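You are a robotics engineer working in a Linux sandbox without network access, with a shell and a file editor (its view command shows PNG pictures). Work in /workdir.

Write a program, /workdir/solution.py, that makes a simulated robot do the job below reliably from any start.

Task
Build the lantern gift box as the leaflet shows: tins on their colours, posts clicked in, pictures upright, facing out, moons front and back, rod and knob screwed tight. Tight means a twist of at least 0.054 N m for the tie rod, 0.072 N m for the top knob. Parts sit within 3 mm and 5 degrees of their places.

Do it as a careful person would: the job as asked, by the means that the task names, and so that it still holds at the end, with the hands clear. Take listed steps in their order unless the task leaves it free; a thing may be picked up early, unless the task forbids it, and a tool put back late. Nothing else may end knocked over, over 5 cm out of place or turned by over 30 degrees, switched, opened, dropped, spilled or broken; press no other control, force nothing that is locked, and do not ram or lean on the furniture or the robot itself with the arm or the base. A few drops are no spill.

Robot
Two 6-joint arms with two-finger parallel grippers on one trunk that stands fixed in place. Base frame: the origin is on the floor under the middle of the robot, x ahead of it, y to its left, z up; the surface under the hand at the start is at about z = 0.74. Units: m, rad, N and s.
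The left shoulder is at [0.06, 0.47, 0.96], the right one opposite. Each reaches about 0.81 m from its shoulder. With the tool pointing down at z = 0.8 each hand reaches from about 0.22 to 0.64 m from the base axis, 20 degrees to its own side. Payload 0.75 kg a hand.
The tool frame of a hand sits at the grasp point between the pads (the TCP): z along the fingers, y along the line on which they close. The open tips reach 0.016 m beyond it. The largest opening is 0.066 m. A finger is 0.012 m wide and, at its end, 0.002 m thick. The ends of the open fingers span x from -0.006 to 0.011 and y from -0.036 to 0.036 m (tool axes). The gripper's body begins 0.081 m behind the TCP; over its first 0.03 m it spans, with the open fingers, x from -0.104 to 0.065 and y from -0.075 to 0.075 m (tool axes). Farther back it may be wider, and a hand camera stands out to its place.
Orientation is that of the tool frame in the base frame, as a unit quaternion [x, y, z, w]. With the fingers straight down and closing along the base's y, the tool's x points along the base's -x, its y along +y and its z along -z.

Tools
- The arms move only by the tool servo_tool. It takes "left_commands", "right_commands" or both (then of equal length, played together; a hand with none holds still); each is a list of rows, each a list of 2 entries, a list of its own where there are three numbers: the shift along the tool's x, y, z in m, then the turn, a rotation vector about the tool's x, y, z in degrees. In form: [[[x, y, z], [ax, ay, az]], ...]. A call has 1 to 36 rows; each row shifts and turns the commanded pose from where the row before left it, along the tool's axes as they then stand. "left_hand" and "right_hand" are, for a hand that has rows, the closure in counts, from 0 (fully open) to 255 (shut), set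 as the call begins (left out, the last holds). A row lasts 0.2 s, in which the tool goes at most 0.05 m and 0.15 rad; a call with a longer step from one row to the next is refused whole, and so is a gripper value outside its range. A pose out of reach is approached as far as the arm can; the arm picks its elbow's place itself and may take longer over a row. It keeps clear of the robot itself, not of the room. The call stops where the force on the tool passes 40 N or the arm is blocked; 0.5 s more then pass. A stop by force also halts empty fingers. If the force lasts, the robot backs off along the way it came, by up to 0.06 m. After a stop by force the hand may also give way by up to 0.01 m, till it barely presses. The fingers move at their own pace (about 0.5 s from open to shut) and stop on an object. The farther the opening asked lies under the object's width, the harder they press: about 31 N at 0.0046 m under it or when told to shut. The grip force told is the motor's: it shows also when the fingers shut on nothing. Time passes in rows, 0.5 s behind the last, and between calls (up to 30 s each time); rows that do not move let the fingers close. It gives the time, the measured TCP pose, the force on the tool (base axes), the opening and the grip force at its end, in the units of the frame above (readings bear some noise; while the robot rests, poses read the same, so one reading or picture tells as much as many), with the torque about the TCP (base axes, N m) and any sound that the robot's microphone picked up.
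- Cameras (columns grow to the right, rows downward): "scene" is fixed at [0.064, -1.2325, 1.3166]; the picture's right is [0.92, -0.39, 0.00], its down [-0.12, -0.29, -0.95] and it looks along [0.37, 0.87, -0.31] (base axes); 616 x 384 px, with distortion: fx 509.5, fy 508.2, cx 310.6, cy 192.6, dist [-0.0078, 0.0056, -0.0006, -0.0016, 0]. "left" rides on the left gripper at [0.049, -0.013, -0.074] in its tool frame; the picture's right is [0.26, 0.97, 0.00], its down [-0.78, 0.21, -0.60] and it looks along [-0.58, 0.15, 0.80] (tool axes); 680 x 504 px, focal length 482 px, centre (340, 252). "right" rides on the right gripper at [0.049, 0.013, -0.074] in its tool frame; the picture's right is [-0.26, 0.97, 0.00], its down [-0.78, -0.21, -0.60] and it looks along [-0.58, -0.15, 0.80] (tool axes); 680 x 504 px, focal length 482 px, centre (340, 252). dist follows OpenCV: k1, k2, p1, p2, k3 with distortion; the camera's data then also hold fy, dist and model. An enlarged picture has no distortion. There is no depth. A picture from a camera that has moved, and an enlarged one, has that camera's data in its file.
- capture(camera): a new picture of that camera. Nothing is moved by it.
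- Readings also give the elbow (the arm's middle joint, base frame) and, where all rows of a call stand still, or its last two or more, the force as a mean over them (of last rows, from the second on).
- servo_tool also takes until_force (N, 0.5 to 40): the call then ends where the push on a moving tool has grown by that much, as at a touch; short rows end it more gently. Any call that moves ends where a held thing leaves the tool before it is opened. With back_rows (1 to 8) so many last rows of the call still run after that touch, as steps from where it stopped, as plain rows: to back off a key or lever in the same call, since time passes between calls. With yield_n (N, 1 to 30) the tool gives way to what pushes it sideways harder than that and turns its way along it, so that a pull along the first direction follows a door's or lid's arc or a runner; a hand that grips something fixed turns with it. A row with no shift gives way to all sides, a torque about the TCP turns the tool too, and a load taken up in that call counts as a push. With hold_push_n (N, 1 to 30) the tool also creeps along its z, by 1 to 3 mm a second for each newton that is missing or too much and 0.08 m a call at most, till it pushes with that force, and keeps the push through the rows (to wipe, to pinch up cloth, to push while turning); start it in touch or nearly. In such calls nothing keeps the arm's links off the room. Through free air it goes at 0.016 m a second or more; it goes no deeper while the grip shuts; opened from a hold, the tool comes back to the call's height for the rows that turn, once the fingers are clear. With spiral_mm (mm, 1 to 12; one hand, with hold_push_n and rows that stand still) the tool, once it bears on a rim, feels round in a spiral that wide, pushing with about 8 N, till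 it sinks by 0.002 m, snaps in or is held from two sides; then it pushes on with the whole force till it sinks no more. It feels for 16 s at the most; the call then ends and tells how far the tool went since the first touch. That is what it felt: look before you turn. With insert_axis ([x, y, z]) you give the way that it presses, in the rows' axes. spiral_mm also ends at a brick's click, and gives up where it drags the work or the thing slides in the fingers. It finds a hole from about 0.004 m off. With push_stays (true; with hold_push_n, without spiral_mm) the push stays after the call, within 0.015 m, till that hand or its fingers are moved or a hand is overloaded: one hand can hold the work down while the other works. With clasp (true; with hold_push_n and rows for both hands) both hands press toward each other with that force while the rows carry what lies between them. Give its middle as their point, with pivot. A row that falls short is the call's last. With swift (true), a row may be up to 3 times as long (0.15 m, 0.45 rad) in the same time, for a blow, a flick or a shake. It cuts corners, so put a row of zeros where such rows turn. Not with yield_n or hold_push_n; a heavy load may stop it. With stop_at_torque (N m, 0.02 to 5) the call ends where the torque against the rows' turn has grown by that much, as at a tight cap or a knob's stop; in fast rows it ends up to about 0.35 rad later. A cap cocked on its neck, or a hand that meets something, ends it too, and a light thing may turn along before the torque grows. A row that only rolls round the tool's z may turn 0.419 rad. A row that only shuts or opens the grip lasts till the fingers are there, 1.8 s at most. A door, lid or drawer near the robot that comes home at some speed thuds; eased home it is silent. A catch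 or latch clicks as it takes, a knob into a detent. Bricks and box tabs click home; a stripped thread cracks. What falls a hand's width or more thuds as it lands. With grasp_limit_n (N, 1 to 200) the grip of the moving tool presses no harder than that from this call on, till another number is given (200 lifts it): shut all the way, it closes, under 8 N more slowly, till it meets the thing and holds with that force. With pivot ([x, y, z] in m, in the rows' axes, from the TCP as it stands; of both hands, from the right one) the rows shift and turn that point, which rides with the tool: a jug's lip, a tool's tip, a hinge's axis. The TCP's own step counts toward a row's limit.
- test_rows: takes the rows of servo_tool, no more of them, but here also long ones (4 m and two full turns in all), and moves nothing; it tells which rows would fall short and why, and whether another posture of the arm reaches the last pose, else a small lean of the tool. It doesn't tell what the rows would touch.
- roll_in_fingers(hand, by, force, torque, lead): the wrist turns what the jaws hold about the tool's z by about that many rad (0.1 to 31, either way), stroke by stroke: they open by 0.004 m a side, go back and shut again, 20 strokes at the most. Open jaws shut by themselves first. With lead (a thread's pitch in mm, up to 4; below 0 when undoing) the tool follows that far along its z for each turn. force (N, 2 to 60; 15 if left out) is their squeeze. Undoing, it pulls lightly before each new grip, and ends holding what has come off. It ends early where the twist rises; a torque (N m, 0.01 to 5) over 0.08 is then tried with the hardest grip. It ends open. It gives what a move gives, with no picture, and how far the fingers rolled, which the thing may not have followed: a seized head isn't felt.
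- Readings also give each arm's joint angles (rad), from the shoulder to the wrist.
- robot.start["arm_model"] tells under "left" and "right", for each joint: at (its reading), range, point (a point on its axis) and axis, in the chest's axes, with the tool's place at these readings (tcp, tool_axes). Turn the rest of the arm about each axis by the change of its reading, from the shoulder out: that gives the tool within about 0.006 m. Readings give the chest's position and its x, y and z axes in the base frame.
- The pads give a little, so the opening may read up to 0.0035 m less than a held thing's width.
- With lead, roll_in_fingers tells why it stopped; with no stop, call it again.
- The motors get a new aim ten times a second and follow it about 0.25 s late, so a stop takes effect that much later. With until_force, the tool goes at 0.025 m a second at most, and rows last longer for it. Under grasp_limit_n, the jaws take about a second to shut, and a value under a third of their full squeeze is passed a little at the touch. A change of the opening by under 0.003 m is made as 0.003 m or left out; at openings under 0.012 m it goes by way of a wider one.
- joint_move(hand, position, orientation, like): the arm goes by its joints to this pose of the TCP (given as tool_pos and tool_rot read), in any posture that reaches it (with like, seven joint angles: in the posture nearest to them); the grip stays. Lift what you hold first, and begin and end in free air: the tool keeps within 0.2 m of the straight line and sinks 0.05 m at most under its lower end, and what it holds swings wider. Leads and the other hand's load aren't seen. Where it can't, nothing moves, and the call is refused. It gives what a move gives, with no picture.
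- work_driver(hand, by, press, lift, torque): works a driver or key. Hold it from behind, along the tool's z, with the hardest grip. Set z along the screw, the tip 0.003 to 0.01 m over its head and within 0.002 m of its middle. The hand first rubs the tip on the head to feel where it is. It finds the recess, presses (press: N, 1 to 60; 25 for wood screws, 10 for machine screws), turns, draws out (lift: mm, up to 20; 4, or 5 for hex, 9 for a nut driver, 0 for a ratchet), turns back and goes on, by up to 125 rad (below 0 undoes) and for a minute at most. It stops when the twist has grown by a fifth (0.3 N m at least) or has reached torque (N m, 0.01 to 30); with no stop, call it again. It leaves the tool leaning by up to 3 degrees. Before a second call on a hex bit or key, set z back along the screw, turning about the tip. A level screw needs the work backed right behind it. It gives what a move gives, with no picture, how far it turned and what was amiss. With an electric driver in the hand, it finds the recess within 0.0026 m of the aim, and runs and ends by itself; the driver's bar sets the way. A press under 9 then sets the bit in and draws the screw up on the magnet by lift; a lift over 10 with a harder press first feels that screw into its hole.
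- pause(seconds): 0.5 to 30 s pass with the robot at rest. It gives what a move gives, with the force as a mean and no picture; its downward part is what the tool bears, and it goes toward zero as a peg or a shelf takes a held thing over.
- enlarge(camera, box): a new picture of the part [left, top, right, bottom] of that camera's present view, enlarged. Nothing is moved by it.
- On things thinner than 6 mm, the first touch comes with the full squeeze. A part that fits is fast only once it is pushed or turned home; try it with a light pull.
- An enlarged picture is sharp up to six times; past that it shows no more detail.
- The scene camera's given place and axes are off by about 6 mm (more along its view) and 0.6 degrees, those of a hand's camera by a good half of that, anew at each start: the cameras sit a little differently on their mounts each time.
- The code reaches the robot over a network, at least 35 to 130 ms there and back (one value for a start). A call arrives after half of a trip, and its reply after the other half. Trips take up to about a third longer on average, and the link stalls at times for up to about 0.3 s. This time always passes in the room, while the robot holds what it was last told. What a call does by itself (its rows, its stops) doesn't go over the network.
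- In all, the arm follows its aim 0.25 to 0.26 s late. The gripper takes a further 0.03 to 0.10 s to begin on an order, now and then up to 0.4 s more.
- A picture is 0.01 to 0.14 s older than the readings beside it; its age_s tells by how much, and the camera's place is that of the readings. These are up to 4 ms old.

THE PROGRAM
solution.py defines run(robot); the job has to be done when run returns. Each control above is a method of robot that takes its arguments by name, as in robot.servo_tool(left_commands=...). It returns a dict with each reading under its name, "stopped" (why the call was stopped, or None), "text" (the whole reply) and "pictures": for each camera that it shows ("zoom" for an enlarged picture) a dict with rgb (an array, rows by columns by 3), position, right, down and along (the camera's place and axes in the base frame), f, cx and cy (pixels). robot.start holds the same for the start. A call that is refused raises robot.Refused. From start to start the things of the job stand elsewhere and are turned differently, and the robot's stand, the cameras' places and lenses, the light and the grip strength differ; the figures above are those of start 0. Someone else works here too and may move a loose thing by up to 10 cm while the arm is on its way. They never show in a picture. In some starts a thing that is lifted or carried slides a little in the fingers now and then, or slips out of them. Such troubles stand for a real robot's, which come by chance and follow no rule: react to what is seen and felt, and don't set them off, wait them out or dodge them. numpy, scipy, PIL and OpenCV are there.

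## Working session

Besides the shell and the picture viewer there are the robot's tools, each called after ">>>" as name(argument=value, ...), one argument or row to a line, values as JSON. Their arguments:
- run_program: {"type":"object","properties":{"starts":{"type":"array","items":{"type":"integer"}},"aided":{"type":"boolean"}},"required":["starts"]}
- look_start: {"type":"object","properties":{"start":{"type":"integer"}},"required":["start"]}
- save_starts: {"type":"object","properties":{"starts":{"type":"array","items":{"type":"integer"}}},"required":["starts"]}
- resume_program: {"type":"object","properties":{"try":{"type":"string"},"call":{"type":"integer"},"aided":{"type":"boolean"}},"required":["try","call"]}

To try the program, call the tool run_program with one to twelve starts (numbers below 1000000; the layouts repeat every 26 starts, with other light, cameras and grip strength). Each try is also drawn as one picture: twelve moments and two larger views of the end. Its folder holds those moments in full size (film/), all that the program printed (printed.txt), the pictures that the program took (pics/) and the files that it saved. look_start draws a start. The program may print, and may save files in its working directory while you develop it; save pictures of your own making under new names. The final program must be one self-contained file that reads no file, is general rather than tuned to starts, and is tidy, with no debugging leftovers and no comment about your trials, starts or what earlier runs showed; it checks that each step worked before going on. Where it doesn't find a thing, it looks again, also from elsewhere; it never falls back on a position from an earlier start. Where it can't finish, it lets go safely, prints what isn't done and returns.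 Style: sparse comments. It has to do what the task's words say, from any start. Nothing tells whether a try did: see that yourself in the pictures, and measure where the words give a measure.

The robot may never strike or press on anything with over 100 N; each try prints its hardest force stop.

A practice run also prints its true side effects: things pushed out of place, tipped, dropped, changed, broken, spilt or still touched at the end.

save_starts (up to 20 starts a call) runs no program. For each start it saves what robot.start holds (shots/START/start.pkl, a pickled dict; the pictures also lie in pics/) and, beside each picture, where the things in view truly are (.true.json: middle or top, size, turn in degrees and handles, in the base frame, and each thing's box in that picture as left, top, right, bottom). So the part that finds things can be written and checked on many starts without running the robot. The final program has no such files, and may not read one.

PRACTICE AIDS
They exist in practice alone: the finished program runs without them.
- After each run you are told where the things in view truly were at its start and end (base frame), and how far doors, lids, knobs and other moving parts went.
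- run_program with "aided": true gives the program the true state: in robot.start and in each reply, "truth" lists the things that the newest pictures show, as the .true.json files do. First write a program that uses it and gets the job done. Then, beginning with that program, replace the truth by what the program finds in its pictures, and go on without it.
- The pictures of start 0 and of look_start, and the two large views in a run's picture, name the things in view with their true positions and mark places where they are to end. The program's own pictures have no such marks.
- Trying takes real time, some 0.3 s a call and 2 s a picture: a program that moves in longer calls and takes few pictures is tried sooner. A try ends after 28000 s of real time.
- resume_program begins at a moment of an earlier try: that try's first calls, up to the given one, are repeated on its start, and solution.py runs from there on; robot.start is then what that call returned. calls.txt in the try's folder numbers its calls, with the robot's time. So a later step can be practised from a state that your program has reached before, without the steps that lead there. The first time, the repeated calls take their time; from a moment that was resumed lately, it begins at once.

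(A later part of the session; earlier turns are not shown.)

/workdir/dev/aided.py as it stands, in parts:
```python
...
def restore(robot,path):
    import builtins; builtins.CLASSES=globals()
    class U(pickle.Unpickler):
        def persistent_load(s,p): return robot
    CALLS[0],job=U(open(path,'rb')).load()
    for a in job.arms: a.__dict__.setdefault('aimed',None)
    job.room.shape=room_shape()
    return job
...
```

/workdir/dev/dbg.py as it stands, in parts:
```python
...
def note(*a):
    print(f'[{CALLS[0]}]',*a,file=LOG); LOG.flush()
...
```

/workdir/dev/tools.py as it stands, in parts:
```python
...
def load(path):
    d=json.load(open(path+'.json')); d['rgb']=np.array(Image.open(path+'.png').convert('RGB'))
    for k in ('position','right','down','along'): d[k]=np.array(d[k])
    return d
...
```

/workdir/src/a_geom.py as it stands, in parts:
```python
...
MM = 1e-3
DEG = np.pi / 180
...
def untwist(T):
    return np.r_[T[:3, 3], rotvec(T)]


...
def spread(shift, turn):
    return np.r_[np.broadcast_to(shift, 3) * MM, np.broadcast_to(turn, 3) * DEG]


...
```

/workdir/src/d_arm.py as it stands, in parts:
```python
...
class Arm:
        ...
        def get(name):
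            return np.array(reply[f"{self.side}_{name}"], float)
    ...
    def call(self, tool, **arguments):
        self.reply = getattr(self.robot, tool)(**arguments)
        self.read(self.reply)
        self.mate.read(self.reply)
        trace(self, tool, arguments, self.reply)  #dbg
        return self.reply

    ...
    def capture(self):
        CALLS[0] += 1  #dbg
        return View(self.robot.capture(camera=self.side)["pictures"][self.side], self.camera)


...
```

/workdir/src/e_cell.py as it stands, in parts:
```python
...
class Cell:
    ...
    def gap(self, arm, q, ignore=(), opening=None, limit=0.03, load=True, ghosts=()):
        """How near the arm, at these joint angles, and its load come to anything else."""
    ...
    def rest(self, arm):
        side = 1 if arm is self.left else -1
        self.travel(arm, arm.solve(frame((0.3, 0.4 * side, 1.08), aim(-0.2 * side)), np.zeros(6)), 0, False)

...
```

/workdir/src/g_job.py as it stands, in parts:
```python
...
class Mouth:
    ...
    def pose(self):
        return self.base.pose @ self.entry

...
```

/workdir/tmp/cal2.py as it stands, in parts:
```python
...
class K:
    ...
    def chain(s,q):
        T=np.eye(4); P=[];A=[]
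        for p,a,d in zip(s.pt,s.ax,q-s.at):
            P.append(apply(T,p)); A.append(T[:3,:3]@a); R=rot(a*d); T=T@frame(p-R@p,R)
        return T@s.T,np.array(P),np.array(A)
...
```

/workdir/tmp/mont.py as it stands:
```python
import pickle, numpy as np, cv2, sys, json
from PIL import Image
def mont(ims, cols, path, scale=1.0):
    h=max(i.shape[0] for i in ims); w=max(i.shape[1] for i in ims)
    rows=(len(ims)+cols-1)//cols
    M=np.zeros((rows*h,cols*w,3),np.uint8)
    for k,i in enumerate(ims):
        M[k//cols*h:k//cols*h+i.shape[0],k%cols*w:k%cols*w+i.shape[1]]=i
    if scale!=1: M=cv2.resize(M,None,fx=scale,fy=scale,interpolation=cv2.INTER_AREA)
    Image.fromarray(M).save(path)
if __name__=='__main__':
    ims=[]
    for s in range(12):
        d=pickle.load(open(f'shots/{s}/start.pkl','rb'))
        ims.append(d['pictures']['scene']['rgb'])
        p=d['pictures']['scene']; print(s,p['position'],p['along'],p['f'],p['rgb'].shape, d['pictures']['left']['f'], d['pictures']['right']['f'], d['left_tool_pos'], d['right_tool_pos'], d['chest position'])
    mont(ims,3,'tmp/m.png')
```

```bash
cd /workdir && cat src/e_cell.py src/g_job.py
```

```text
# ---------------------------------------------------------------- moving about and looking

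class Cell:
    """Both arms and the things around them."""

    def __init__(self, robot):
        self.left, self.right = self.arms = Arm(robot, "left"), Arm(robot, "right")
        self.left.mate, self.right.mate = self.right, self.left
        self.calibration = Calibration(self.arms)
        self.room = Body("room", room_shape())
        self.things = []
        self.dice = np.random.default_rng(0)

    @property
    def scene(self):
        return [self.room] + self.things + self.left.bodies + self.right.bodies

    def gap(self, arm, q, ignore=(), opening=None, limit=0.03, load=True, ghosts=()):
        """How near the arm, at these joint angles, and its load come to anything else."""
        T, points, axes = arm.chain.walk(q)
        hand = arm.hand.shape if opening is None else hand_shape(round(opening / MM))
        clouds = [apply(T, hand.skin), apply(T @ arm.camera.T, arm.camera.shape.skin)]
        if load and arm.load is not None:
            clouds.append(apply(T @ arm.load.T, arm.load.shape.skin))
        clouds += [apply(pose, link.shape.skin[::3]) for pose, link in zip(arm.link_poses(points, axes), arm.links)]
        others = [b for b in [*self.things, self.room, *arm.mate.bodies, *ghosts] if b is not arm.load and b not in ignore]
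        poses = [b.pose for b in others]
        middles = np.array([apply(pose, b.shape.ball[0]) for b, pose in zip(others, poses)])
        radii = np.array([b.shape.ball[1] for b in others])
        for P in clouds:
            lo, hi = P.min(0), P.max(0)
            limit = min(limit, lo[2] - TABLE)
            apart = np.linalg.norm(np.maximum(0, np.maximum(lo - middles, middles - hi)), axis=1) - radii
            for i in np.flatnonzero(apart < limit + 0.02):
                more = 0.015 if others[i] in arm.mate.bodies or others[i] in ghosts else 0.0
                limit = others[i].shape.gap(apply(inv(poses[i]), P), limit + more) - more
        return limit

    def route(self, arm, goal, margin=0.022):
        """A joint path to the goal that keeps clear of everything."""
        start = arm.q
        ends = [(arm.chain.pose(q)[:3, 3], self.gap(arm, q)) for q in (start, goal)]
        if min(self.gap(arm, goal, self.things), 0.01) < min(self.gap(arm, goal, self.things + arm.mate.bodies), 0.01):
            return None

        def leg(a, b):
            n = int(np.abs((b - a) * [0.6, 0.6, 0.5, 0.3, 0.3, 0.14]).sum() / 0.03) + 1
            return [a + (b - a) * (k + 1) / n for k in range(n)]

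        @functools.lru_cache(None)
        def free(a, b):
            path = leg(np.array(a), np.array(b))
            for q in path[1::2] + path[::2]:
                p = arm.chain.pose(q)[:3, 3]
                need = min([margin] + [gap - 0.3 * abs(gap) - 0.001 + 0.15 * norm(p - end) for end, gap in ends])
                if self.gap(arm, q, limit=margin + 1e-6) < need:
                    return False
            return True

        def raised(q, height, aside=(0, 0, 0)):
            T = shifted(arm.chain.pose(q), EZ * height + aside)
            inward = unit((arm.chain.shoulder - T[:3, 3]) * [1, 1, 0])
            for back in np.arange(0, 0.2, 0.01):
                found = arm.chain.solve(shifted(T, inward * back), q[5])
                if found is not None:
                    return found
            return q

        def ways():
            yield []
            heights = (0, 0.05, 0.1, 0.16, 0.23)
            for a, b in sorted(itertools.product(heights, heights), key=sum)[1:]:
                yield [raised(q, h) for q, h in ((start, a), (goal, b)) if h]
            for _ in range(120):
                a, b, c = self.dice.choice(heights, 3)
                middle = raised(start + self.dice.uniform() * (goal - start), c, self.dice.normal(0, 0.09, 3) * [1, 1, 0])
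                yield [raised(start, a), middle, raised(goal, b)]

        for vias in ways():
            stops = [start] + vias + [goal]
            if all(free(tuple(a), tuple(b)) for a, b in zip(stops, stops[1:])):
                return list(zip(stops, stops[1:]))
        return None

    def rest(self, arm):
        side = 1 if arm is self.left else -1
        self.travel(arm, arm.solve(frame((0.3, 0.4 * side, 1.08), aim(-0.2 * side)), np.zeros(6)), 0, False)

    def travel(self, arm, goal, still=3, make_way=True):
        if goal is arm.q:
            return
        legs, path = self.route(arm, goal), []
        if legs is None and make_way:
            self.rest(arm.mate)
            legs = self.route(arm, goal)
        if legs is None:
            raise Trouble(f"no free way for the {arm.side} arm")
        for a, b in legs:
            poses = [arm.chain.pose(a + (b - a) * s) for s in np.linspace(0, 1, 7)]
            n = int(6 * max(np.linalg.norm(untwist(inv(A) @ B).reshape(2, 3) / [[0.04], [0.125]], axis=1).max()
                            for A, B in zip(poses, poses[1:]))) + 1
            path += [a + (b - a) * (k + 1) / n for k in range(n)] + [b]
        if arm.follow(path, still=still):
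            raise Trouble(f"the {arm.side} arm met something on its way")

    def viewpoint(self, arm, points, azimuths, distances=(0.27,), tilts=(10, 0, 25, 40), hidden=(), ghosts=(), stay=False):
        """Joint angles from which the arm's camera sees most of the points, for the first azimuths that serve."""
        points = np.reshape(points, (-1, 3))
        hand = Body("hand", arm.hand.shape)
        lens = View({"rgb": np.zeros((504, 680, 3), np.uint8), "f": 482.0, "cx": 340.0, "cy": 252.0}, Body("lens", None, arm.camera.T, hand))
        blockers = [b for b in [hand, self.room, *self.things, *arm.mate.bodies] if b not in hidden and b is not arm.load]
        options = [(0.0, arm.q)] if stay and norm(arm.camera.place - points.mean(0)) < max(distances) else []
        for (i, azimuth), (j, distance), (k, tilt) in itertools.product(*map(enumerate, (azimuths, distances, tilts))):
            R = aim(azimuth * DEG, tilt * DEG)
            q = arm.chain.solve(frame(points.mean(0) - R @ apply(arm.camera.T, EZ * distance), R), 0.0, 0.97)
            if q is not None:
                options.append((0.05 + 0.15 * i / len(azimuths) + 0.04 * j + 0.01 * k, q))
        best = (-np.inf, None)
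        for cost, q in sorted(options, key=lambda o: o[0]):
            if 1 - cost > best[0]:
                hand.T = arm.chain.pose(q)
                score = lens.clear(points, blockers, margin=0.002).mean() - cost
                if score > best[0] and self.gap(arm, q, ghosts=ghosts) >= 0.022:
                    best = (score, q)
        if best[1] is None:
            raise Trouble(f"the {arm.side} hand finds no place to look from")
        note("   viewpoint", round(best[0], 2), best[1] is arm.q)  #dbg
        return best[1]

    def align(self, view, body, targets, reach):
        """Turns a body about the camera so that the targets' edges lie roughly on the picture's."""
        rolls = np.arange(-6, 7, 1.5) * DEG if reach > 45 else (0.0,)
        shift, roll = view.slide(targets, self.scene, reach, rolls)
        turn = rot(np.array([-shift[1], shift[0], 0]) / view.f) @ rot(EZ * roll)
        camera = view.camera.pose
        body.T = rigid(body.T @ inv(body.pose) @ camera @ frame(R=turn) @ inv(camera) @ body.pose)

    def sight(self, arm, view, body, targets, reach=15, least=0.5):
        """Measures a landmark from the camera and hands that to the calibration."""
        before = body.T.copy()
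        self.align(view, body, targets, reach)
        loose = Loose(body, 20, 5, inv(body.pose) @ arm.camera.pose)
        fit = Fit([view], targets, [loose], self.scene, (12, 8, 5, 3, 2))
        hits, share = fit.support()
        good = hits > 60 and share > least
        note("   sight", arm.side, body.name, hits, round(share, 2), untwist(inv(before) @ body.T) / spread(1, 1))  #dbg
        snap(view, targets, self.scene, "sight")  #dbg
        if good:
            self.calibration.add(arm, body, fit.covariance(body))
        body.T = before
        return good

    def measure_mount(self, arm, views):
        """Finds the camera's place on the hand from where the open fingers show."""
        nominal = arm.camera.T.copy()
        shift = np.median([view.slide([arm.hand], [], 45)[0] for view in views], 0)
        loose = Loose(arm.camera, (3.5, 3.5, 5), 0.35)
        arm.camera.T = nominal @ frame(np.r_[-shift / views[0].f * 0.1, 0])
        fit = Fit(views, [arm.hand], [loose], [], (20, 12, 6, 3, 2))
        note("   mount", arm.side, loose.offset / spread(1, 1), fit.support())  #dbg
        if fit.support()[1] > 0.5:
            self.calibration.mounts[arm] = arm.camera.T.copy(), fit.covariance(arm.camera) + np.diag(spread(0.3, 0.1) ** 2)
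        else:
            arm.camera.T = nominal

    def choose(self, arm, part, grips, places, opening, lift, release=None, good=0.007):
        """The cheapest grip (tool pose on the part) and place for it that the arm reaches with room to spare."""
        def check(T, height, opening, near, ignore=()):
            poses = [arm.chain.solve(shifted(T, EZ * h), near, 0.98) for h in (0, height)]
            if any(q is None for q in poses):
                return None
            strain = 8 * abs(poses[0][3]) + 5 * abs(poses[0][5]) + 500 * max(0, arm.chain.stretch(shifted(T, EZ * height)) - 0.95)
            return strain, lambda: min(self.gap(arm, q, [*ignore, *arm.mate.bodies], opening, good, load=False) for q in (poses[0], (3 * poses[0] + poses[1]) / 4))

        options = []
        for cost, G in grips:
            pick = check(part.pose @ G, lift[0], opening, 0.0)
            if pick is not None:
                pick = pick[0], functools.cache(pick[1])
                for place in places:
                    put = check(place @ G, lift[1], release or opening, 0.0, (part,))
                    if put is not None:
                        options.append((cost + pick[0] + put[0], pick[1], put[1], G, place))
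        best = (np.inf, None)
        for cost, pick, put, G, place in sorted(options, key=lambda o: o[0]):
            if cost >= best[0]:
                break
            if cost + 10000 * (good - pick()) < best[0]:
                room = min(pick(), put())
                if room > 0.001 and cost + 10000 * (good - room) < best[0]:
                    best = (cost + 10000 * (good - room), (G, place))
                    chosen = (round(cost), round(room / MM, 1), len(options))  #dbg
        if best[1] is None:
            raise Trouble(f"no way to take the {part.name}")
        G, place = best[1]  #dbg
        note("   choose", part.name, chosen, "pick z", (part.pose @ G)[:3, 2], "put z", (place @ G)[:3, 2], "put y", (place @ G)[:3, 1])  #dbg
        return best[1]

    def watch(self, arm, part, targets, reaches=(10, 6, 3, 2)):
        """Fits a held part and the box to both hands' pictures."""
        views = [arm.mate.capture(), arm.capture()]
        self.base.T = level(*self.base.place[:2], self.base.place[2], yaw_of(self.base.T))
        loose = [Loose(part, (4, 0.5, 4), (0.5, 4, 0.5), inv(part.T)), Loose(self.base, (3, 3, 1), (0.2, 0.2, 2)), Loose(arm.mate.hand, 1, 0.2)]
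        fit = Fit(views, [part] + targets, loose, self.scene, reaches)
        note("   watch", part.name, [fit.support(b, v) for b in (part, self.base) for v in views], *[x.offset / spread(1, 1) for x in loose[:2]], "doubt", fit.doubt(part.place, part, self.base) / MM)  #dbg
        for view in views: snap(view, [part] + targets, self.scene, "watch")  #dbg
        arm.mate.update()
        return fit
# ---------------------------------------------------------------- the job

BENCH = np.array([0.28, 0.0])  # where both hands reach the box with their fingers upright


class Mouth:
    """Where a corner of a held part, its toe, enters a hole. Poses are mm and degrees from there, x toward the toe."""

    def __init__(self, arm, part, base, goal, toe, depth, heading=None):
        self.arm, self.part, self.base = arm, part, base
        self.toe = level(*np.array(toe) * MM, np.arctan2(toe[1], toe[0]) if heading is None else heading)
        self.entry = shifted(goal, EZ * depth * MM) @ self.toe
        self.last, self.path = None, []

    @property
    def pose(self):
        return self.base.pose @ self.entry

    @property
    def state(self):
        return untwist(inv(self.pose) @ self.part.pose @ self.toe) / spread(1, 1)

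    def tool(self, *x):
        return self.pose @ twist(np.r_[x, np.zeros(6 - len(x))] * spread(1, 1)) @ inv(self.part.T @ self.toe)

    def hover(self, *x):
        self.arm.move(self.tool(*x), 0.005, still=2)
        self.arm.settle(self.tool(*x), self.pose[:3, 3], (1.2, 1.2, 2), 3)
        self.last = np.r_[self.state, 0, 0, 0]

    def push(self, *x, force=(0, 0, 0), wait=True, step=3.0):
        """Steers the toe toward a pose, with the arm's springs set to press it on with a force (N)."""
        x = np.r_[x, np.zeros(6 - len(x)), force]
        n = int(np.abs((x - self.last) * [1, 1, 1, 1, 1, 1, 3, 3, 1]).max() / step) + 1
        for y in np.linspace(self.last, x, n + 1)[1:]:
            strain = self.arm.strain(self.pose[:3, :3] @ y[6:], apply(self.pose, y[:3] * MM))
            self.path.append(self.arm.solve(self.tool(*y[:6])) + strain)
        self.last = x
        if wait:
            path, self.path = self.path, []
            if self.arm.follow(path, still=1, touching=True):
                self.last = np.r_[self.state, 0, 0, 0]
            note("      push", x[:6], x[6:], "->", self.state, self.arm.force)  #dbg
        return self.state


class Job(Cell):
    def calibrate(self, arm, body, targets, focus, views):
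        for n, (azimuths, distance, tilts) in enumerate(views):
            self.travel(arm, self.viewpoint(arm, focus, azimuths, (distance, distance + 0.05), tilts), still=4)
            if self.sight(arm, arm.capture(), body, targets, 60):
                self.calibration.solve()

    def slide_base(self):
        """Pinches the web between two wells and slides the base to the bench."""
        arm, base = self.right, self.base
        start = base.T.copy()
        square_on = yaw_of(start) - wrap(yaw_of(start) - yaw_of(self.rack.T), np.pi / 2)
        end = level(*BENCH, TABLE + FEET, yaw_of(start) - wrap(yaw_of(start), np.pi / 2))
        x = apply(inv(self.rack.T), start[:3, 3])[0]
        skin = base.shape.skin[base.shape.skin[:, 2] > 0.01]

        def way(y):
            lane = [level(*apply(self.rack.T, (at, y, 0))[:2], TABLE + FEET, square_on) for at in (x - 0.02, min(x - 0.03, -0.225))]
            stops = [start] + lane + [end]
            return [blend(a, b, s) for a, b in zip(stops, stops[1:])
                    for s in np.linspace(0, 1, int(norm(untwist(inv(a) @ b) * [1, 1, 1, 0, 0, 0.15]) / 0.012) + 2)[1:]]

        def room(poses):
            return [min(b.shape.gap(apply(inv(b.pose) @ T, skin), 0.03) for b in self.things if b is not base) for T in poses]
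        poses = max((way(y) for y in np.arange(-0.24, -0.3, -0.01)), key=lambda poses: -np.mean(np.exp(-np.array(room(poses)) / 0.005)))
        grips = []
        for tilt, k, side in itertools.product((10, 20, 30, 36), range(4), (-1, 1)):
            G = level(0, 0, 0, k * np.pi / 2) @ frame(np.array([side * WELL - 3, 0, DECK + 5]) * MM, aim(0, tilt * DEG))
            path = [arm.chain.solve(T @ G, 0.0, 0.97) for T in [shifted(start, EZ * 0.04), start] + poses[::4] + [end]]
            if all(q is not None for q in path):
                grips.append((tilt + 20 * np.abs(path)[:, 3].max() + 3 * side, G, path[0]))
        _, G, above = min(grips, key=lambda g: g[0])
        arm.grip(0.042)
        self.travel(arm, above)
        arm.settle(shifted(start @ G, EZ * 0.022), within=(2, 2, 3))
        arm.move(start @ G, 0.005)
        arm.settle(start @ G, within=(2, 2, 1.5))
        arm.grip(0.0)
        note("pinch", arm.opening, arm.force)  #dbg
        path = [arm.q]
        for T in poses:
            path.append(arm.solve(shifted(T @ G, EZ * 0.002), path[-1]))
        stopped = arm.follow(path[1:])
        note("dragged", stopped, arm.force, untwist(inv(end @ G) @ arm.pose) / spread(1, 1))  #dbg
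        T = arm.pose @ inv(G)
        self.calibration.forget(base)
        base.T = level(*T[:2, 3], TABLE + FEET, yaw_of(T))
        arm.grip(0.036)
        arm.move(shifted(arm.pose, EZ * 0.05))
        arm.grip(0.066)

    def take(self, arm, part, G, width, opening, above, lift, force=200):
        arm.grip(opening)
        self.travel(arm, arm.solve(shifted(part.pose @ G, EZ * above), np.zeros(6)))
        view = arm.capture()
        loose = Loose(part, (2, 2, 0.7), 1)
        fit = Fit([view], [part], [loose], self.scene, (10, 6, 3, 2))
        note("   take", part.name, fit.support(), loose.offset / spread(1, 1))  #dbg
        snap(view, [part], self.scene, "take")  #dbg
        loose.undo()
        T = part.pose @ G
        arm.settle(shifted(T, EZ * above), within=(1.5, 1.5, 6), tries=3)
        arm.move(T, 0.01, still=2)
        arm.settle(T, within=(1.5, 1.5, 3), tries=3)
        before = arm.pose
        arm.grip(0.0, force)
        note("   gripped", arm.opening, untwist(inv(before) @ arm.pose) / spread(1, 1))  #dbg
        part.attach(arm.hand)
        arm.load = part
        arm.move(shifted(arm.pose, EZ * lift), 0.01)

    def release(self, arm, goal, opening, lift):
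        arm.ease()
        arm.grip(opening)
        arm.load.parent, arm.load.T = self.base, goal
        arm.load = None
        arm.move(shifted(arm.pose, EZ * lift), 0.015, still=0)

    def observe(self, arm, points, poses):
        """Puts the other hand's camera where it sees the points and stays out of the way of these poses."""
        closing = np.arctan2(poses[0][1, 1], poses[0][0, 1]) / DEG
        side = 1 if arm is self.left else -1
        azimuths = sorted(range(20, 170, 10), key=lambda a: abs(wrap(side * a - closing, 180)) + 0.6 * abs(a - 90))
        ghosts = [body for T in poses for body in arm.ghost(arm.solve(T, np.zeros(6)))]
        self.travel(arm.mate, self.viewpoint(arm.mate, points, side * np.array(azimuths), (0.27, 0.32, 0.38), (15, 25, 5), (arm.load,), ghosts, True), still=4)

    def ease_of(self, arm, poses, ignore=()):
        """Room and comfort of the arm at these poses; higher is better."""
        joints = [arm.chain.solve(T, 0.0, 0.98) for T in poses]
        if any(q is None for q in joints):
            return -np.inf
        return min(self.gap(arm, q, [*ignore, *arm.mate.bodies], limit=0.01) / MM - abs(q[3]) - 3 * arm.chain.stretch(T) for q, T in zip(joints, poses))

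    def lead_in(self, arm, part, goal, depth, toes, lean, dip):
        """Dips a leaning part's lowest corner into its hole, draws it against the wall, and rights it there."""
        mouth = max((Mouth(arm, part, self.base, goal, toe, depth) for toe in toes),
                    key=lambda m: self.ease_of(arm, [m.tool(-4.5, 0, 25, 0, lean), m.tool(0, 0, 0, 0, lean)], [self.base]))
        note("   lean toward", mouth.pose[:3, 0])  #dbg
        hole = apply(self.base.pose @ goal, EZ * depth * MM)
        points = [hole + EZ * z + 0.008 * np.array([a, b, 0]) for a, b in CORNERS for z in (0.002, 0.02, 0.04)]
        self.travel(arm, arm.solve(mouth.tool(-4.5, 0, 15, 0, lean), np.zeros(6)))
        self.observe(arm, points, [mouth.tool(5, 0, -3, 0, lean), mouth.tool(0, 0, -depth)])
        for attempt in range(5):
            self.watch(arm, part, [self.base])
            mouth.hover(-4.5, 0, 5, 0, lean)
            mouth.push(-4.5, 0, -dip, 0, lean)
            mouth.push(0, 0, -dip - 0.5, 0, lean, wait=False)
            for push in (1.2, 2.2, 3.2):
                if mouth.push(0, 0, -dip - 0.5, 0, lean, force=(push, 0, -1.5))[0] > -1.5:
                    break
            mouth.push(0, 0, -dip - 1, 0, 0.7 * lean, force=(1.5, 0, -3.5), wait=False)
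            mouth.push(0, 0, -dip - 2, force=(1.5, 0, -3.5), wait=False)
            for sway in ((0, -2), (2, 0), (-2, 0), (0, 2), (0, -3.5)):
                if mouth.push(0, 0, -8, *sway, force=(0.8, 0, -3))[2] < -5:
                    return mouth
            arm.ease()
            arm.move(shifted(arm.pose, EZ * 0.012), 0.004, still=3)
        raise Trouble(f"the {part.name} doesn't go in")

    def place_tins(self):
        arm = self.left
        for tin, (a, b) in zip(self.tins, ((1, 1), (-1, -1), (-1, 1), (1, -1))):
            note("TIN", a, b)  #dbg
            goal = frame(np.array([a * WELL, b * WELL, DECK - WELL_DEPTH]) * MM)
            grips = [(tilt, frame(EZ * (TIN_HEIGHT - 12) * MM, aim(heading * DEG, tilt * DEG))) for heading in (-60, -30, 0, 30) for tilt in (5, 15, 25)]
            places = [self.base.pose @ goal @ level(0, 0, 0, k * np.pi / 4) for k in range(8)]
            G, place = self.choose(arm, tin, grips, places, 0.056, (0.04, 0.1), 0.05)
            self.take(arm, tin, G, 0.04, 0.056, 0.04, 0.04)
            goal = inv(self.base.pose) @ place
            mouth = self.lead_in(arm, tin, goal, WELL_DEPTH, [rot(EZ * k * np.pi / 4) @ (20, 0, 0) for k in range(8)], 10, 4)
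            mouth.push(0, 0, -WELL_DEPTH, force=(0, 0, -2))
            self.release(arm, goal, 0.05, 0.05)

    def place_posts(self):
        arm = self.left
        corners = sorted(CORNERS, key=lambda c: -apply(self.base.pose, (*c, 0))[1])
        for post, (a, b) in zip(self.posts, corners):
            note("POST", a, b)  #dbg
            goal = frame(np.array([a * SOCKET, b * SOCKET, DECK - TENON]) * MM)
            grips = [(tilt + h / 3, frame(EZ * h * MM, aim(heading * DEG, tilt * DEG))) for heading in (-90, 0, 90) for tilt in (0, 5, 12, 20, 28) for h in (90, 110, 125)]
            places = [self.base.pose @ goal @ level(0, 0, 0, k * np.pi / 2) for k in range(4)]
            G, place = self.choose(arm, post, grips, places, 0.034, (0.06, 0.08))
            self.take(arm, post, G, 0.018, 0.034, 0.17 - G[2, 3], 0.04)
            goal = inv(self.base.pose) @ place
            mouth = self.lead_in(arm, post, goal, TENON, square(5.9, 0), 15, 2.4)
            for force in (8, 13, 18, 23, 28):
                if mouth.push(0, 0, -TENON, force=(0, 0, -force))[2] < -TENON - 4 or "snap" in arm.reply["text"]:
                    break
            self.watch(arm, post, [self.base])
            note("   seen", mouth.state)  #dbg
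            self.release(arm, goal, 0.034, 0.17 - G[2, 3])
```

```bash
cd /workdir && cat dev/dbg.py dev/aided.py dev/e4.py dev/e6.py dev/e7.py build.py tmp/pre.py tmp/lg.sh tmp/mm.py
```

```text
import pickle, time, sys
np.set_printoptions(precision=2, suppress=True, linewidth=200)
LOG=open('log.txt','w'); CALLS=[0]; TRACE=[]
def note(*a):
    print(f'[{CALLS[0]}]',*a,file=LOG); LOG.flush()
def trace(arm,tool,args,reply):
    CALLS[0]+=1
    TRACE.append((arm.side,tool,args,{k:v for k,v in reply.items() if k not in('pictures','truth')},arm.command.copy(),arm.reading.copy()))
    extra=[l for l in reply['text'].split('\n') if not l.startswith(('left_','right_','chest','time','left joints','right joints','truth','stops so far','stopped in'))]
    if reply['stopped'] or (extra and tool not in('capture','enlarge')): note('   ',arm.side,tool,'STOP' if reply['stopped'] else '',reply['stopped'] or '',' | '.join(extra)[:400])
SNAPS=[0]
def snap(view,bodies,scene,tag=''):
    im=view.rgb.copy()
    for b in bodies:
        if b.shape is None: continue
        P,n,c=view.edges(b,scene)
        if not len(P): continue
        uv=view.project(apply(b.pose,P)); sc=max(1,view.f/480)**.5; o,ok=view.search(uv,n,c,2*sc); ok&=np.abs(o)<.9*sc
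        for u,k in zip(uv,ok): cv2.circle(im,(int(u[0]*16),int(u[1]*16)),11,(0,255,255) if k else (255,0,255),-1,cv2.LINE_AA,4)
    SNAPS[0]+=1
    cv2.imwrite(f's{CALLS[0]:04d}_{SNAPS[0]}_{tag}.jpg',im[...,::-1],[1,92])
def truths(robot,name): return [t for t in robot.start['truth'] if t['name']==name]
def guess(job,robot):
    g=lambda n:truths(robot,n)
    b=g('lantern base')[0]; job.base=Body('base',base_shape(),level(*b['centre'][:2],.742,b['yaw']*DEG))
    posts=np.array(sorted([t['centre'] for t in g('corner post')],key=lambda c:c[1])); rod=np.array(g('tie rod')[0]['centre'])
    d=rod-posts[0]; yaw=np.arctan2(-d[0],d[1]); c=(posts.sum(0)+rod)/5
    rack=job.rack=Body('rack',rack_shape(),level(c[0],c[1],.74,yaw))
    job.tins=[Body('tin',tin_shape(),frame(np.array(p)*MM),rack) for p in TIN_SLOTS]
    job.posts=[Body('post',post_shape(),frame(np.array(p)*MM),rack) for p in POST_SLOTS]
    job.rod=Body('rod',rod_shape(),frame(np.array(ROD_SLOT)*MM),rack)
    job.panels=[Body('panel',panel_shape(),frame(np.array(p)*MM,rot(EY*DEG*(2.7 if p[0]>100 else 0))),rack) for p in PANEL_SLOTS]
    job.roofs=[]
    for n,h,t in (('large roof',LARGE_ROOF,0),('small roof',SMALL_ROOF,0)):
        b=g(n)[0]; job.roofs.append(Body(n,roof_shape(*h),level(*b['centre'][:2],.749,b['yaw']*DEG)))
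    job.things=[job.base,rack,job.rod]+job.tins+job.posts+job.panels+job.roofs
def survey(job):
    L,R=job.arms
    job.rest(R)
    stock=job.tins+job.posts+[job.rod,job.rack]+job.panels[:2]
    for arm,body,tg,focus,views in ((L,job.rack,stock,apply(job.rack.T,(-.02,0,.08)),[((-30,),.36,(0,)),((-85,-70),.33,(10,)),((15,0),.36,(25,10)),((-40,),.3,(30,20))]),
            (R,job.base,[job.base],job.base.place+[0,0,.03],[((40,),.33,(0,10)),((100,85),.3,(10,20)),((-5,10),.3,(20,10)),((50,),.24,(35,25))])):
        V=[]
        for az,d,t in views:
            job.travel(arm,job.viewpoint(arm,focus,az,(d,d+.05),t),still=4); v=arm.capture(); V.append((v,arm.reply))
        job.measure_mount(arm,[v for v,_ in V])
        for v,r in V:
            arm.read(r)
            if job.sight(arm,v,body,tg,60): job.calibration.solve()
        note(arm.side,arm.offsets/DEG,job.calibration.misses)
        if arm is L: job.rest(L)
def save(job,name):
    class P(pickle.Pickler):
        def persistent_id(s,o): return 'robot' if o is job.left.robot else None
        def reducer_override(s,o):
            if isinstance(o,type) and o.__module__=='<run_path>': return eval,('__import__("builtins").CLASSES["%s"]'%o.__name__,)
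            return NotImplemented
    keep=[getattr(a,'reply',None) for a in job.arms]
    for a in job.arms: a.reply=None
    P(open(name+'.pkl','wb')).dump((CALLS[0],job))
    for a,k in zip(job.arms,keep): a.reply=k
    note('SAVED',name,'real',round(time.time()-T0))
def restore(robot,path):
    import builtins; builtins.CLASSES=globals()
    class U(pickle.Unpickler):
        def persistent_load(s,p): return robot
    CALLS[0],job=U(open(path,'rb')).load()
    for a in job.arms: a.__dict__.setdefault('aimed',None)
    job.room.shape=room_shape()
    return job
T0=time.time()
def bench(job):
    L,R=job.arms
    job.slide_base(); c=job.base.place+[0,0,.03]
    job.calibrate(R,job.base,[job.base],c,[((70,),.28,(15,)),((130,120),.28,(10,))]); job.rest(R)
    job.calibrate(L,job.base,[job.base],c,[((-70,),.28,(15,)),((-130,-120),.28,(10,))])
    note(L.offsets/DEG,R.offsets/DEG,job.calibration.misses); note(job.base.place*1000,yaw_of(job.base.T)/DEG,job.rack.place*1000)
def run(robot):
    import cProfile,pstats
    pr=cProfile.Profile(); pr.enable()
    try:
        job=Job(robot); guess(job,robot)
        survey(job); bench(job); job.left.grip(.066); save(job,'bench')
        job.place_tins(); save(job,'tins')
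        job.place_posts(); save(job,'posts')
    finally:
        pr.disable(); pstats.Stats(pr,stream=open('prof.txt','w')).sort_stats('cumtime').print_stats(45)
        pickle.dump(TRACE,open('trace.pkl','wb'))
def run(robot):
    job=restore(robot,'/workdir/runs/023_start0/posts.pkl'); arm=job.left; rod=job.rod
    goal = frame(EZ*DECK*MM)
    grips = [(h/3, frame(EZ * h * MM, aim(heading * DEG))) for heading in range(-180,180,15) for h in (150,170,190)]
    places = [job.base.pose @ goal @ level(0, 0, 0, k * np.pi / 4) for k in range(8)]
    G, place = job.choose(arm, rod, grips, places, 0.034, (0.06, 0.08))
    note(G[:3,3]/MM)
    job.take(arm, rod, G, 0.012, 0.034, .24-G[2,3], 0.035)
    goal=job.goal=inv(job.base.pose)@place
    T=job.base.pose @ goal @ inv(rod.T)
    job.travel(arm, arm.solve(shifted(T, EZ * .085), np.zeros(6)))
    hole = apply(job.base.pose @ goal, EZ * .009)
    job.observe(arm, [hole + EZ * z + 0.004 * np.array([a, b, 0]) for a, b in CORNERS for z in (0.002, 0.02, 0.04)],[T])
    job.watch(arm, rod, [job.base])
    arm.move(shifted(job.base.pose @ goal @ inv(rod.T), EZ * .02),.01,still=3)
    job.watch(arm, rod, [job.base])
    r=robot.enlarge(camera='right',box=[280,200,400,300]); CALLS[0]+=1
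    save(job,'hover')
def run(robot):
    job=restore(robot,'/workdir/runs/024_start0/hover.pkl'); arm=job.left; rod=job.rod; rod.shape=rod_shape()
    G=inv(rod.T); h=yaw_of(G@frame(R=aim(0).T))
    goal=level(0,0,DECK*MM,np.pi/2-h)
    m=Mouth(arm,rod,job.base,goal,(0,0,0),9.5,h); note(m.pose[:3,0],m.tool(0)[:3,1])
    m.hover(0,0,10)
    for k in range(6):
        job.watch(arm,rod,[job.base])
        m.hover(0,0,3); note('hover',m.state)
        m.push(0,0,0,wait=False); s=m.push(0,0,-.5,force=(0,0,-2))
        for n,x in enumerate((0,.8,1.6,0,-.8,-1.6)):
            if s[2]<-1.3: break
            y=(-1)**n
            s=m.push(x,2.5*y,-1,force=(0,.7*y,-2),step=1.5)
        m.push(0,0,-2.5,force=(0,0,-2))
        job.watch(arm,rod,[job.base]); note('   seen',m.state)
        robot.enlarge(camera='right',box=[305,215,350,260]); CALLS[0]+=1
        if k>=3 and m.state[2]<-1.5: break
        arm.ease(); arm.move(shifted(arm.pose,EZ*.008),.004,still=2)
    save(job,'on')
import sys,glob,re
final='final' in sys.argv
parts=[open(f).read().rstrip('\n')+'\n' for f in sorted(glob.glob('src/*.py'))]
s='\n\n'.join(parts)
if final:
    s=''.join(l for l in s.splitlines(True) if not l.rstrip().endswith('#dbg'))
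else:
    s+='\n\n'+open('dev/dbg.py').read()
    for f in sys.argv[1:]: s+='\n\n'+open(f).read()
open('solution.py','w').write(s)
compile(s,'solution.py','exec')
import runpy,sys,os
os.chdir('/workdir/tmp')
g=runpy.run_path('/workdir/solution.py'); globals().update(g)
import builtins; builtins.CLASSES=g
def unp(p):
    class U(pickle.Unpickler):
        def persistent_load(s,p): return None
    return U(open('/workdir/runs/'+p,'rb')).load()[1]
#!/bin/bash
# usage: lg.sh RUN [grep -v pattern]
sed -E 's/(\.[0-9]{2})[0-9]+/\1/g; s/  +/ /g' /workdir/runs/$1*/log.txt | grep -vE "${2:-^$}" | cut -c1-${W:-190}
import sys; sys.path.insert(0,'/workdir/tmp')
from mont import *
cols=int(sys.argv[1]); sc=float(sys.argv[2])
ims=[]
for f in sys.argv[3:]:
    i=np.array(Image.open(f).convert('RGB')).copy()
    cv2.putText(i,f.split('/')[-1][:-4],(4,16),cv2.FONT_HERSHEY_SIMPLEX,0.55,(255,255,0),1,cv2.LINE_AA)
    ims.append(i)
mont(ims,cols,'/workdir/tmp/m.png',sc)
```

View /workdir/start0/pics/000_scene.png

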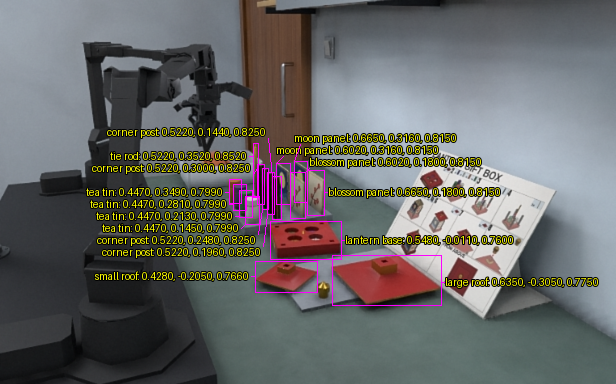

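```bash
cd /workdir && ls runs | tail -30; ls runs/026_start0; ls runs/026_start0/film runs/026_start0/pics | tail -30; cat dev/tools.py; python -c "
import json;d=json.load(open('shots/0/pics/000_scene.true.json'))
for t in (d if isinstance(d,list) else d.get('things',d)): print(t)
"
```

```text
002_start1
004_start24
005_start0
006_start0
007_start0
008_start0
008_start3
009_start0
009_start3
009_start6
009_start9
010_start0
011_start0
012_start0
013_start0
014_start0
015_start0
016_start0
017_start0
018_start0
019_start0
020_start0
021_start0
022_start0
023_start0
024_start0
025_start0
026_start0
calls.txt
film
film.png
log.txt
on.pkl
pics
printed.txt
s0295_1_watch.jpg
s0295_2_watch.jpg
s0307_3_watch.jpg
s0307_4_watch.jpg
s0312_5_watch.jpg
s0312_6_watch.jpg
s0326_7_watch.jpg
s0326_8_watch.jpg
s0331_10_watch.jpg
s0331_9_watch.jpg
s0338_11_watch.jpg
s0338_12_watch.jpg
s0343_13_watch.jpg
s0343_14_watch.jpg
s0351_15_watch.jpg
s0351_16_watch.jpg
solution.py
360_right.json
360_right.png
361_left.json
361_left.png
374_right.json
374_right.png
375_left.json
375_left.png
376_zoom.json
376_zoom.png
379_right.json
379_right.png
380_left.json
380_left.png
386_right.json
386_right.png
387_left.json
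387_left.png
388_zoom.json
388_zoom.png
391_right.json
391_right.png
392_left.json
392_left.png
400_right.json
400_right.png
401_left.json
401_left.png
402_zoom.json
402_zoom.png
import json,pickle,glob,sys
from PIL import Image
sys.path.insert(0,'/workdir/tmp')
from mont import mont
from scipy.optimize import least_squares
np.set_printoptions(precision=3, suppress=True, linewidth=200)
def load(path):
    d=json.load(open(path+'.json')); d['rgb']=np.array(Image.open(path+'.png').convert('RGB'))
    for k in ('position','right','down','along'): d[k]=np.array(d[k])
    return d
def campose(d): return frame(d['position'],Rotation.from_matrix(np.c_[d['right'],d['down'],d['along']]).as_matrix())
def draw(view,bodies,scene=None):
    im=view.rgb.copy()
    for b in bodies:
        if b.shape is None: continue
        P,n,c=view.edges(b,scene or bodies)
        if not len(P): continue
        uv=view.project(apply(b.pose,P)); sc=max(1,view.f/480)**.5; o,ok=view.search(uv,n,c,2*sc); ok&=np.abs(o)<.9*sc
        for u,k in zip(uv,ok): cv2.circle(im,(int(u[0]*16),int(u[1]*16)),13,(0,255,255) if k else (255,0,255),-1,cv2.LINE_AA,4)
    return im
def pnp(view,P,uv):
    T0=view.camera.T.copy()
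    def r(x):
        view.camera.T=T0@twist(x); return np.r_[(view.project(np.array(P,float))-uv).ravel(),x*30]
    r(least_squares(r,np.zeros(6)).x)
def truth(s):
    T={}
    for f in glob.glob(f'/workdir/shots/{s}/pics/*.true.json'):
        for t in json.load(open(f))['things']: T[(t['name'],tuple(t['centre']))]=t
    return list(T.values())
def tune(build,par,keys,views,loose,rounds=3,reaches=(4,3,2)):
    """fit shape parameters: build(par) sets shapes/poses and returns (targets, scene)"""
    par=dict(par)
    for it in range(rounds):
        tg,sc=build(par); F=Fit(views,tg,loose(),sc,reaches)
        rows=[];rhs=[]
        base=[]
        for v,b,P,n,goal,cnt,s in F.matches:
            if not len(P): base.append(None); continue
            eye=apply(inv(b.pose),v.camera.place); E=b.shape.edges(eye)
            W=apply(b.pose,P); miss=((goal-v.project(W))*n).sum(1)
            base.append((W,miss,F.slope(v,b,W,n),[]))
        from scipy.spatial import cKDTree
        for k in keys:
            q=dict(par); q[k]+=0.02; tg2,_=build(q)
            for (v,b,P,n,goal,cnt,s),B in zip(F.matches,base):
                if B is None: continue
                E=b.shape.edges(apply(inv(b.pose),v.camera.place)); W2=apply(b.pose,E[:,:3]); d,i=cKDTree(W2).query(B[0])
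                B[3].append(np.where(d<2e-4,((v.project(W2[i])-v.project(B[0]))*n).sum(1)/0.02,0))
        build(par)
        wgt=np.r_[np.concatenate([1/x.sigma for x in F.loose]),np.full(len(keys),.3)]
        H=np.diag(wgt**2); g=np.zeros(len(wgt))
        for m,B in zip(F.matches,base):
            if B is None: continue
            J=np.c_[B[2],np.array(B[3]).T]; w=1/(1+(B[1]/(m[-1]*(1.5 if it<rounds-2 else .6)))**2)**2/m[-1]**2
            H+=J.T@(J*w[:,None]); g+=J.T@(w*B[1])
        st=np.linalg.solve(H,g); sd=np.sqrt(np.diag(np.linalg.inv(H)))
        for x,step in zip(F.loose,st[:-len(keys)].reshape(-1,6)): x.body.T=x.body.T@x.pivot@twist(step)@inv(x.pivot)
        for k,d in zip(keys,st[-len(keys):]): par[k]+=d
    print(' '.join(f'{k}={par[k]:.2f}({s:.2f})' for k,s in zip(keys,sd[-len(keys):])), F.support())
    build(par); return par
{'name': 'lantern base', 'centre': [0.548, -0.011, 0.76], 'size': [0.17, 0.17, 0.041], 'yaw': -102.0, 'tilt': 0, 'foot_top_z': [0.74, 0.781], 'box': [270, 221, 341, 259]}
{'name': 'tea tin', 'centre': [0.447, 0.213, 0.799], 'size': [0.04, 0.04, 0.084], 'yaw': -90.0, 'tilt': 0, 'foot_top_z': [0.757, 0.841], 'box': [239, 190, 252, 217]}
{'name': 'tea tin', 'centre': [0.447, 0.349, 0.799], 'size': [0.04, 0.04, 0.084], 'yaw': -90.0, 'tilt': 0, 'foot_top_z': [0.757, 0.841], 'box': [229, 179, 241, 203]}
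{'name': 'tea tin', 'centre': [0.447, 0.145, 0.799], 'size': [0.04, 0.04, 0.084], 'yaw': -90.0, 'tilt': 0, 'foot_top_z': [0.757, 0.841], 'box': [245, 196, 259, 224]}
{'name': 'tea tin', 'centre': [0.447, 0.281, 0.799], 'size': [0.04, 0.04, 0.084], 'yaw': -90.0, 'tilt': 0, 'foot_top_z': [0.757, 0.841], 'box': [233, 184, 246, 210]}
{'name': 'moon panel', 'centre': [0.602, 0.316, 0.815], 'size': [0.121, 0.003, 0.128], 'yaw': -90.0, 'tilt': 0, 'foot_top_z': [0.751, 0.879], 'box': [276, 163, 290, 204]}
{'name': 'blossom panel', 'centre': [0.602, 0.18, 0.815], 'size': [0.121, 0.003, 0.128], 'yaw': -90.0, 'tilt': 0, 'foot_top_z': [0.751, 0.879], 'box': [290, 172, 305, 218]}
{'name': 'moon panel', 'centre': [0.665, 0.316, 0.815], 'size': [0.121, 0.003, 0.128], 'yaw': -90.0, 'tilt': 3, 'foot_top_z': [0.751, 0.879], 'box': [294, 161, 307, 202]}
{'name': 'blossom panel', 'centre': [0.665, 0.18, 0.815], 'size': [0.121, 0.003, 0.128], 'yaw': -90.0, 'tilt': 3, 'foot_top_z': [0.751, 0.879], 'box': [307, 170, 324, 215]}
{'name': 'large roof', 'centre': [0.635, -0.305, 0.775], 'size': [0.188, 0.188, 0.052], 'yaw': -91.0, 'tilt': 0, 'foot_top_z': [0.749, 0.801], 'box': [332, 255, 441, 305]}
{'name': 'small roof', 'centre': [0.428, -0.205, 0.766], 'size': [0.108, 0.108, 0.035], 'yaw': 127.0, 'tilt': 0, 'foot_top_z': [0.749, 0.784], 'box': [255, 261, 317, 292]}
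{'name': 'corner post', 'centre': [0.522, 0.3, 0.825], 'size': [0.018, 0.018, 0.144], 'yaw': -90.0, 'tilt': 0, 'foot_top_z': [0.753, 0.897], 'box': [257, 164, 264, 204]}
{'name': 'corner post', 'centre': [0.522, 0.248, 0.825], 'size': [0.018, 0.018, 0.144], 'yaw': -90.0, 'tilt': 0, 'foot_top_z': [0.753, 0.897], 'box': [262, 168, 268, 209]}
{'name': 'corner post', 'centre': [0.522, 0.196, 0.825], 'size': [0.018, 0.018, 0.144], 'yaw': -90.0, 'tilt': 0, 'foot_top_z': [0.753, 0.897], 'box': [267, 172, 274, 214]}
{'name': 'corner post', 'centre': [0.522, 0.144, 0.825], 'size': [0.018, 0.018, 0.144], 'yaw': -90.0, 'tilt': 0, 'foot_top_z': [0.753, 0.897], 'box': [272, 176, 281, 219]}
{'name': 'tie rod', 'centre': [0.522, 0.352, 0.852], 'size': [0.012, 0.012, 0.214], 'yaw': -90.0, 'tilt': 0, 'foot_top_z': [0.745, 0.958], 'box': [253, 143, 258, 197]}
```

```bash
cd /workdir && cat > dev/e8.py <<'EOF'
def run(robot):
    job=restore(robot,'/workdir/runs/026_start0/on.pkl'); arm=job.left; rod=job.rod
    note('q',arm.q/DEG,'limits',arm.chain.limits[5]/DEG, 'rod in hand',untwist(rod.T)/spread(1,1))
    note('gap',[round(job.gap(arm,arm.q+np.r_[0,0,0,0,0,a*DEG],[rod],load=False)/MM) for a in range(-180,181,30)])
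    job.rest(job.right)
    z0=arm.pose[2,3]
    for k in range(4):
        r=arm.call('roll_in_fingers',hand='left',by=31 if k else 6,force=15,torque=0.1,lead=1.25)
        note(r['text']); note('dz',(arm.pose[:3,3]-job.base.place)/MM,(arm.pose[2,3]-z0)/MM,arm.q/DEG)
        robot.capture(camera='left'); CALLS[0]+=1
        if 'twist' in r['text'] or r['stopped']: break
    robot.enlarge(camera='scene',box=[150,180,300,300])
EOF
python build.py dev/aided.py dev/e8.py; tail -3 runs/026_start0/calls.txt
```

```text
350 693.5 s capture
351 693.7 s capture
352 694.0 s enlarge
```

>>> resume_program(
  try="026_start0",
  call=352,
  aided=true,
)

```text
start 0: the program ran to its end; ended at 727 s after 4 calls; force stops 0; side effects: lb rod is still touched; picture: runs/027_start0/film.png
truly, at the start (base frame, m): lantern base middle [0.548, -0.011, 0.76], turned -102.0 degrees; tea tin middle [0.447, 0.213, 0.799], turned -90.0 degrees; tea tin middle [0.447, 0.349, 0.799], turned -90.0 degrees; tea tin middle [0.447, 0.145, 0.799], turned -90.0 degrees; tea tin middle [0.447, 0.281, 0.799], turned -90.0 degrees; moon panel middle [0.602, 0.316, 0.815], turned -90.0 degrees; blossom panel middle [0.602, 0.18, 0.815], turned -90.0 degrees; moon panel middle [0.665, 0.316, 0.815], turned -90.0 degrees; blossom panel middle [0.665, 0.18, 0.815], turned -90.0 degrees; large roof middle [0.635, -0.305, 0.775], turned -91.0 degrees; small roof middle [0.428, -0.205, 0.766], turned 127.0 degrees; corner post middle [0.522, 0.3, 0.825], turned -90.0 degrees; corner post middle [0.522, 0.248, 0.825], turned -90.0 degrees; corner post middle [0.522, 0.196, 0.825], turned -90.0 degrees; corner post middle [0.522, 0.144, 0.825], turned -90.0 degrees; tie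 rod middle [0.522, 0.352, 0.852], turned -90.0 degrees
truly, at the end (base frame, m): lantern base middle [0.285, 0.001, 0.76], turned -88.0 degrees; tea tin middle [0.256, 0.029, 0.8], turned -132.0 degrees; tea tin middle [0.257, -0.029, 0.8], turned -91.0 degrees; tea tin middle [0.315, -0.026, 0.8], turned -132.0 degrees; tea tin middle [0.314, 0.031, 0.8], turned -134.0 degrees; moon panel middle [0.602, 0.316, 0.815], turned -90.0 degrees; blossom panel middle [0.602, 0.18, 0.815], turned -90.0 degrees; moon panel middle [0.665, 0.316, 0.815], turned -90.0 degrees; blossom panel middle [0.665, 0.18, 0.815], turned -90.0 degrees; large roof middle [0.635, -0.305, 0.775], turned -91.0 degrees; small roof middle [0.428, -0.205, 0.766], turned 127.0 degrees; corner post middle [0.221, -0.066, 0.83], turned 92.0 degrees; corner post middle [0.353, -0.063, 0.83], turned 91.0 degrees; corner post middle [0.217, 0.066, 0.83], turned -89.0 degrees; corner post middle [0.349, 0.069, 0.83], turned -89.0 degrees; tie rod middle [0.285, 0.001, 0.884], turned 67.0 degrees
```

```bash
cd /workdir && W=400 tmp/lg.sh 027; cat runs/027_start0/printed.txt; ls runs/027_start0/pics
```

```text
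[352] q [64.2 35.97 61.53 -0.24 82.75 65.07] limits [-175. 175.] rod in hand [ 1.91 -0.85 149.74 -23.45 -178.25 -0.48]
[352] gap [30, 30, 30, 30, 30, 30, 30, 30, 30, 30, 30, 30, 30]
[354] left roll_in_fingers STOP the arm has no room for the strokes fingers rolled: 3.89 | strokes: 5 | stopped: the arm has no room for the strokes
[354] time: 726.9
left_tool_pos: [0.28, 0.00, 0.92]
left_tool_rot: [0.86, -0.49, -0.00, -0.01]
left_wrist_force: [2.9, -6.1, 3.7]
left_torque: [0.05, 0.18, 0.06]
left_opening: 0.01
left_grasp_force: 13.4
left_joint angles: [1.12, 0.63, 0.0, 1.06, -0.00, 1.47, -3.05]
left_elbow: [0.15, 0.26, 1.16]
right_tool_pos: [0.30, -0.40, 1.08]
right_tool_rot: [-0.11, 0.99, 0.00, 0.01]
right_wrist_force: [1.0, 0.4, -0.5]
right_torque: [0.05, 0.01, 0.06]
right_opening: 0.06
right_grasp_force: 0.1
right_joint angles: [0.26, -0.37, 0.0, 1.86, -0.00, 1.62, 0.04]
right_elbow: [0.00, -0.48, 1.26]
chest position: [-0.0, 0.0, 0.96]
chest axes: [[1.0, 0.0, 0.00], [0.0, 1.0, 0.0], [-0.00, 0.0, 1.0]]
fingers rolled: 3.89
strokes: 5
stopped: the arm has no room for the strokes
[354] dz [ -0.98 1.06 186.79] -0.29 [ 64.56 36.19 61.16 -0.76 83.73 -177.62]
403_zoom.json
403_zoom.png
407_left.json
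407_left.png
408_zoom.json
408_zoom.png
```

```bash
cd /workdir && cat > dev/e8.py <<'EOF'
def run(robot):
    job=restore(robot,'/workdir/runs/026_start0/on.pkl'); arm=job.left; rod=job.rod
    z0=arm.pose[2,3]
    for by in (0.5,1,2,3,3,6,6):
        r=arm.call('roll_in_fingers',hand='left',by=by,force=15,torque=0.1,lead=1.25)
        note(r['time'],r['left_torque'],r['left_wrist_force'],r['left_opening'],'dz',(arm.pose[:3,3]-job.base.place)/MM,(arm.pose[2,3]-z0)/MM,arm.q/DEG)
        r=robot.capture(camera='right'); CALLS[0]+=1
        note([ (t['centre'],t['yaw'],t['tilt']) for t in r['truth'] if t['name']=='tie rod'])
        robot.enlarge(camera='right',box=[305,215,350,260]); CALLS[0]+=1
EOF
python build.py dev/aided.py dev/e8.py; python tmp/mm.py 2 1 runs/027_start0/pics/40[378]*.png
```

```text
(no output)
```

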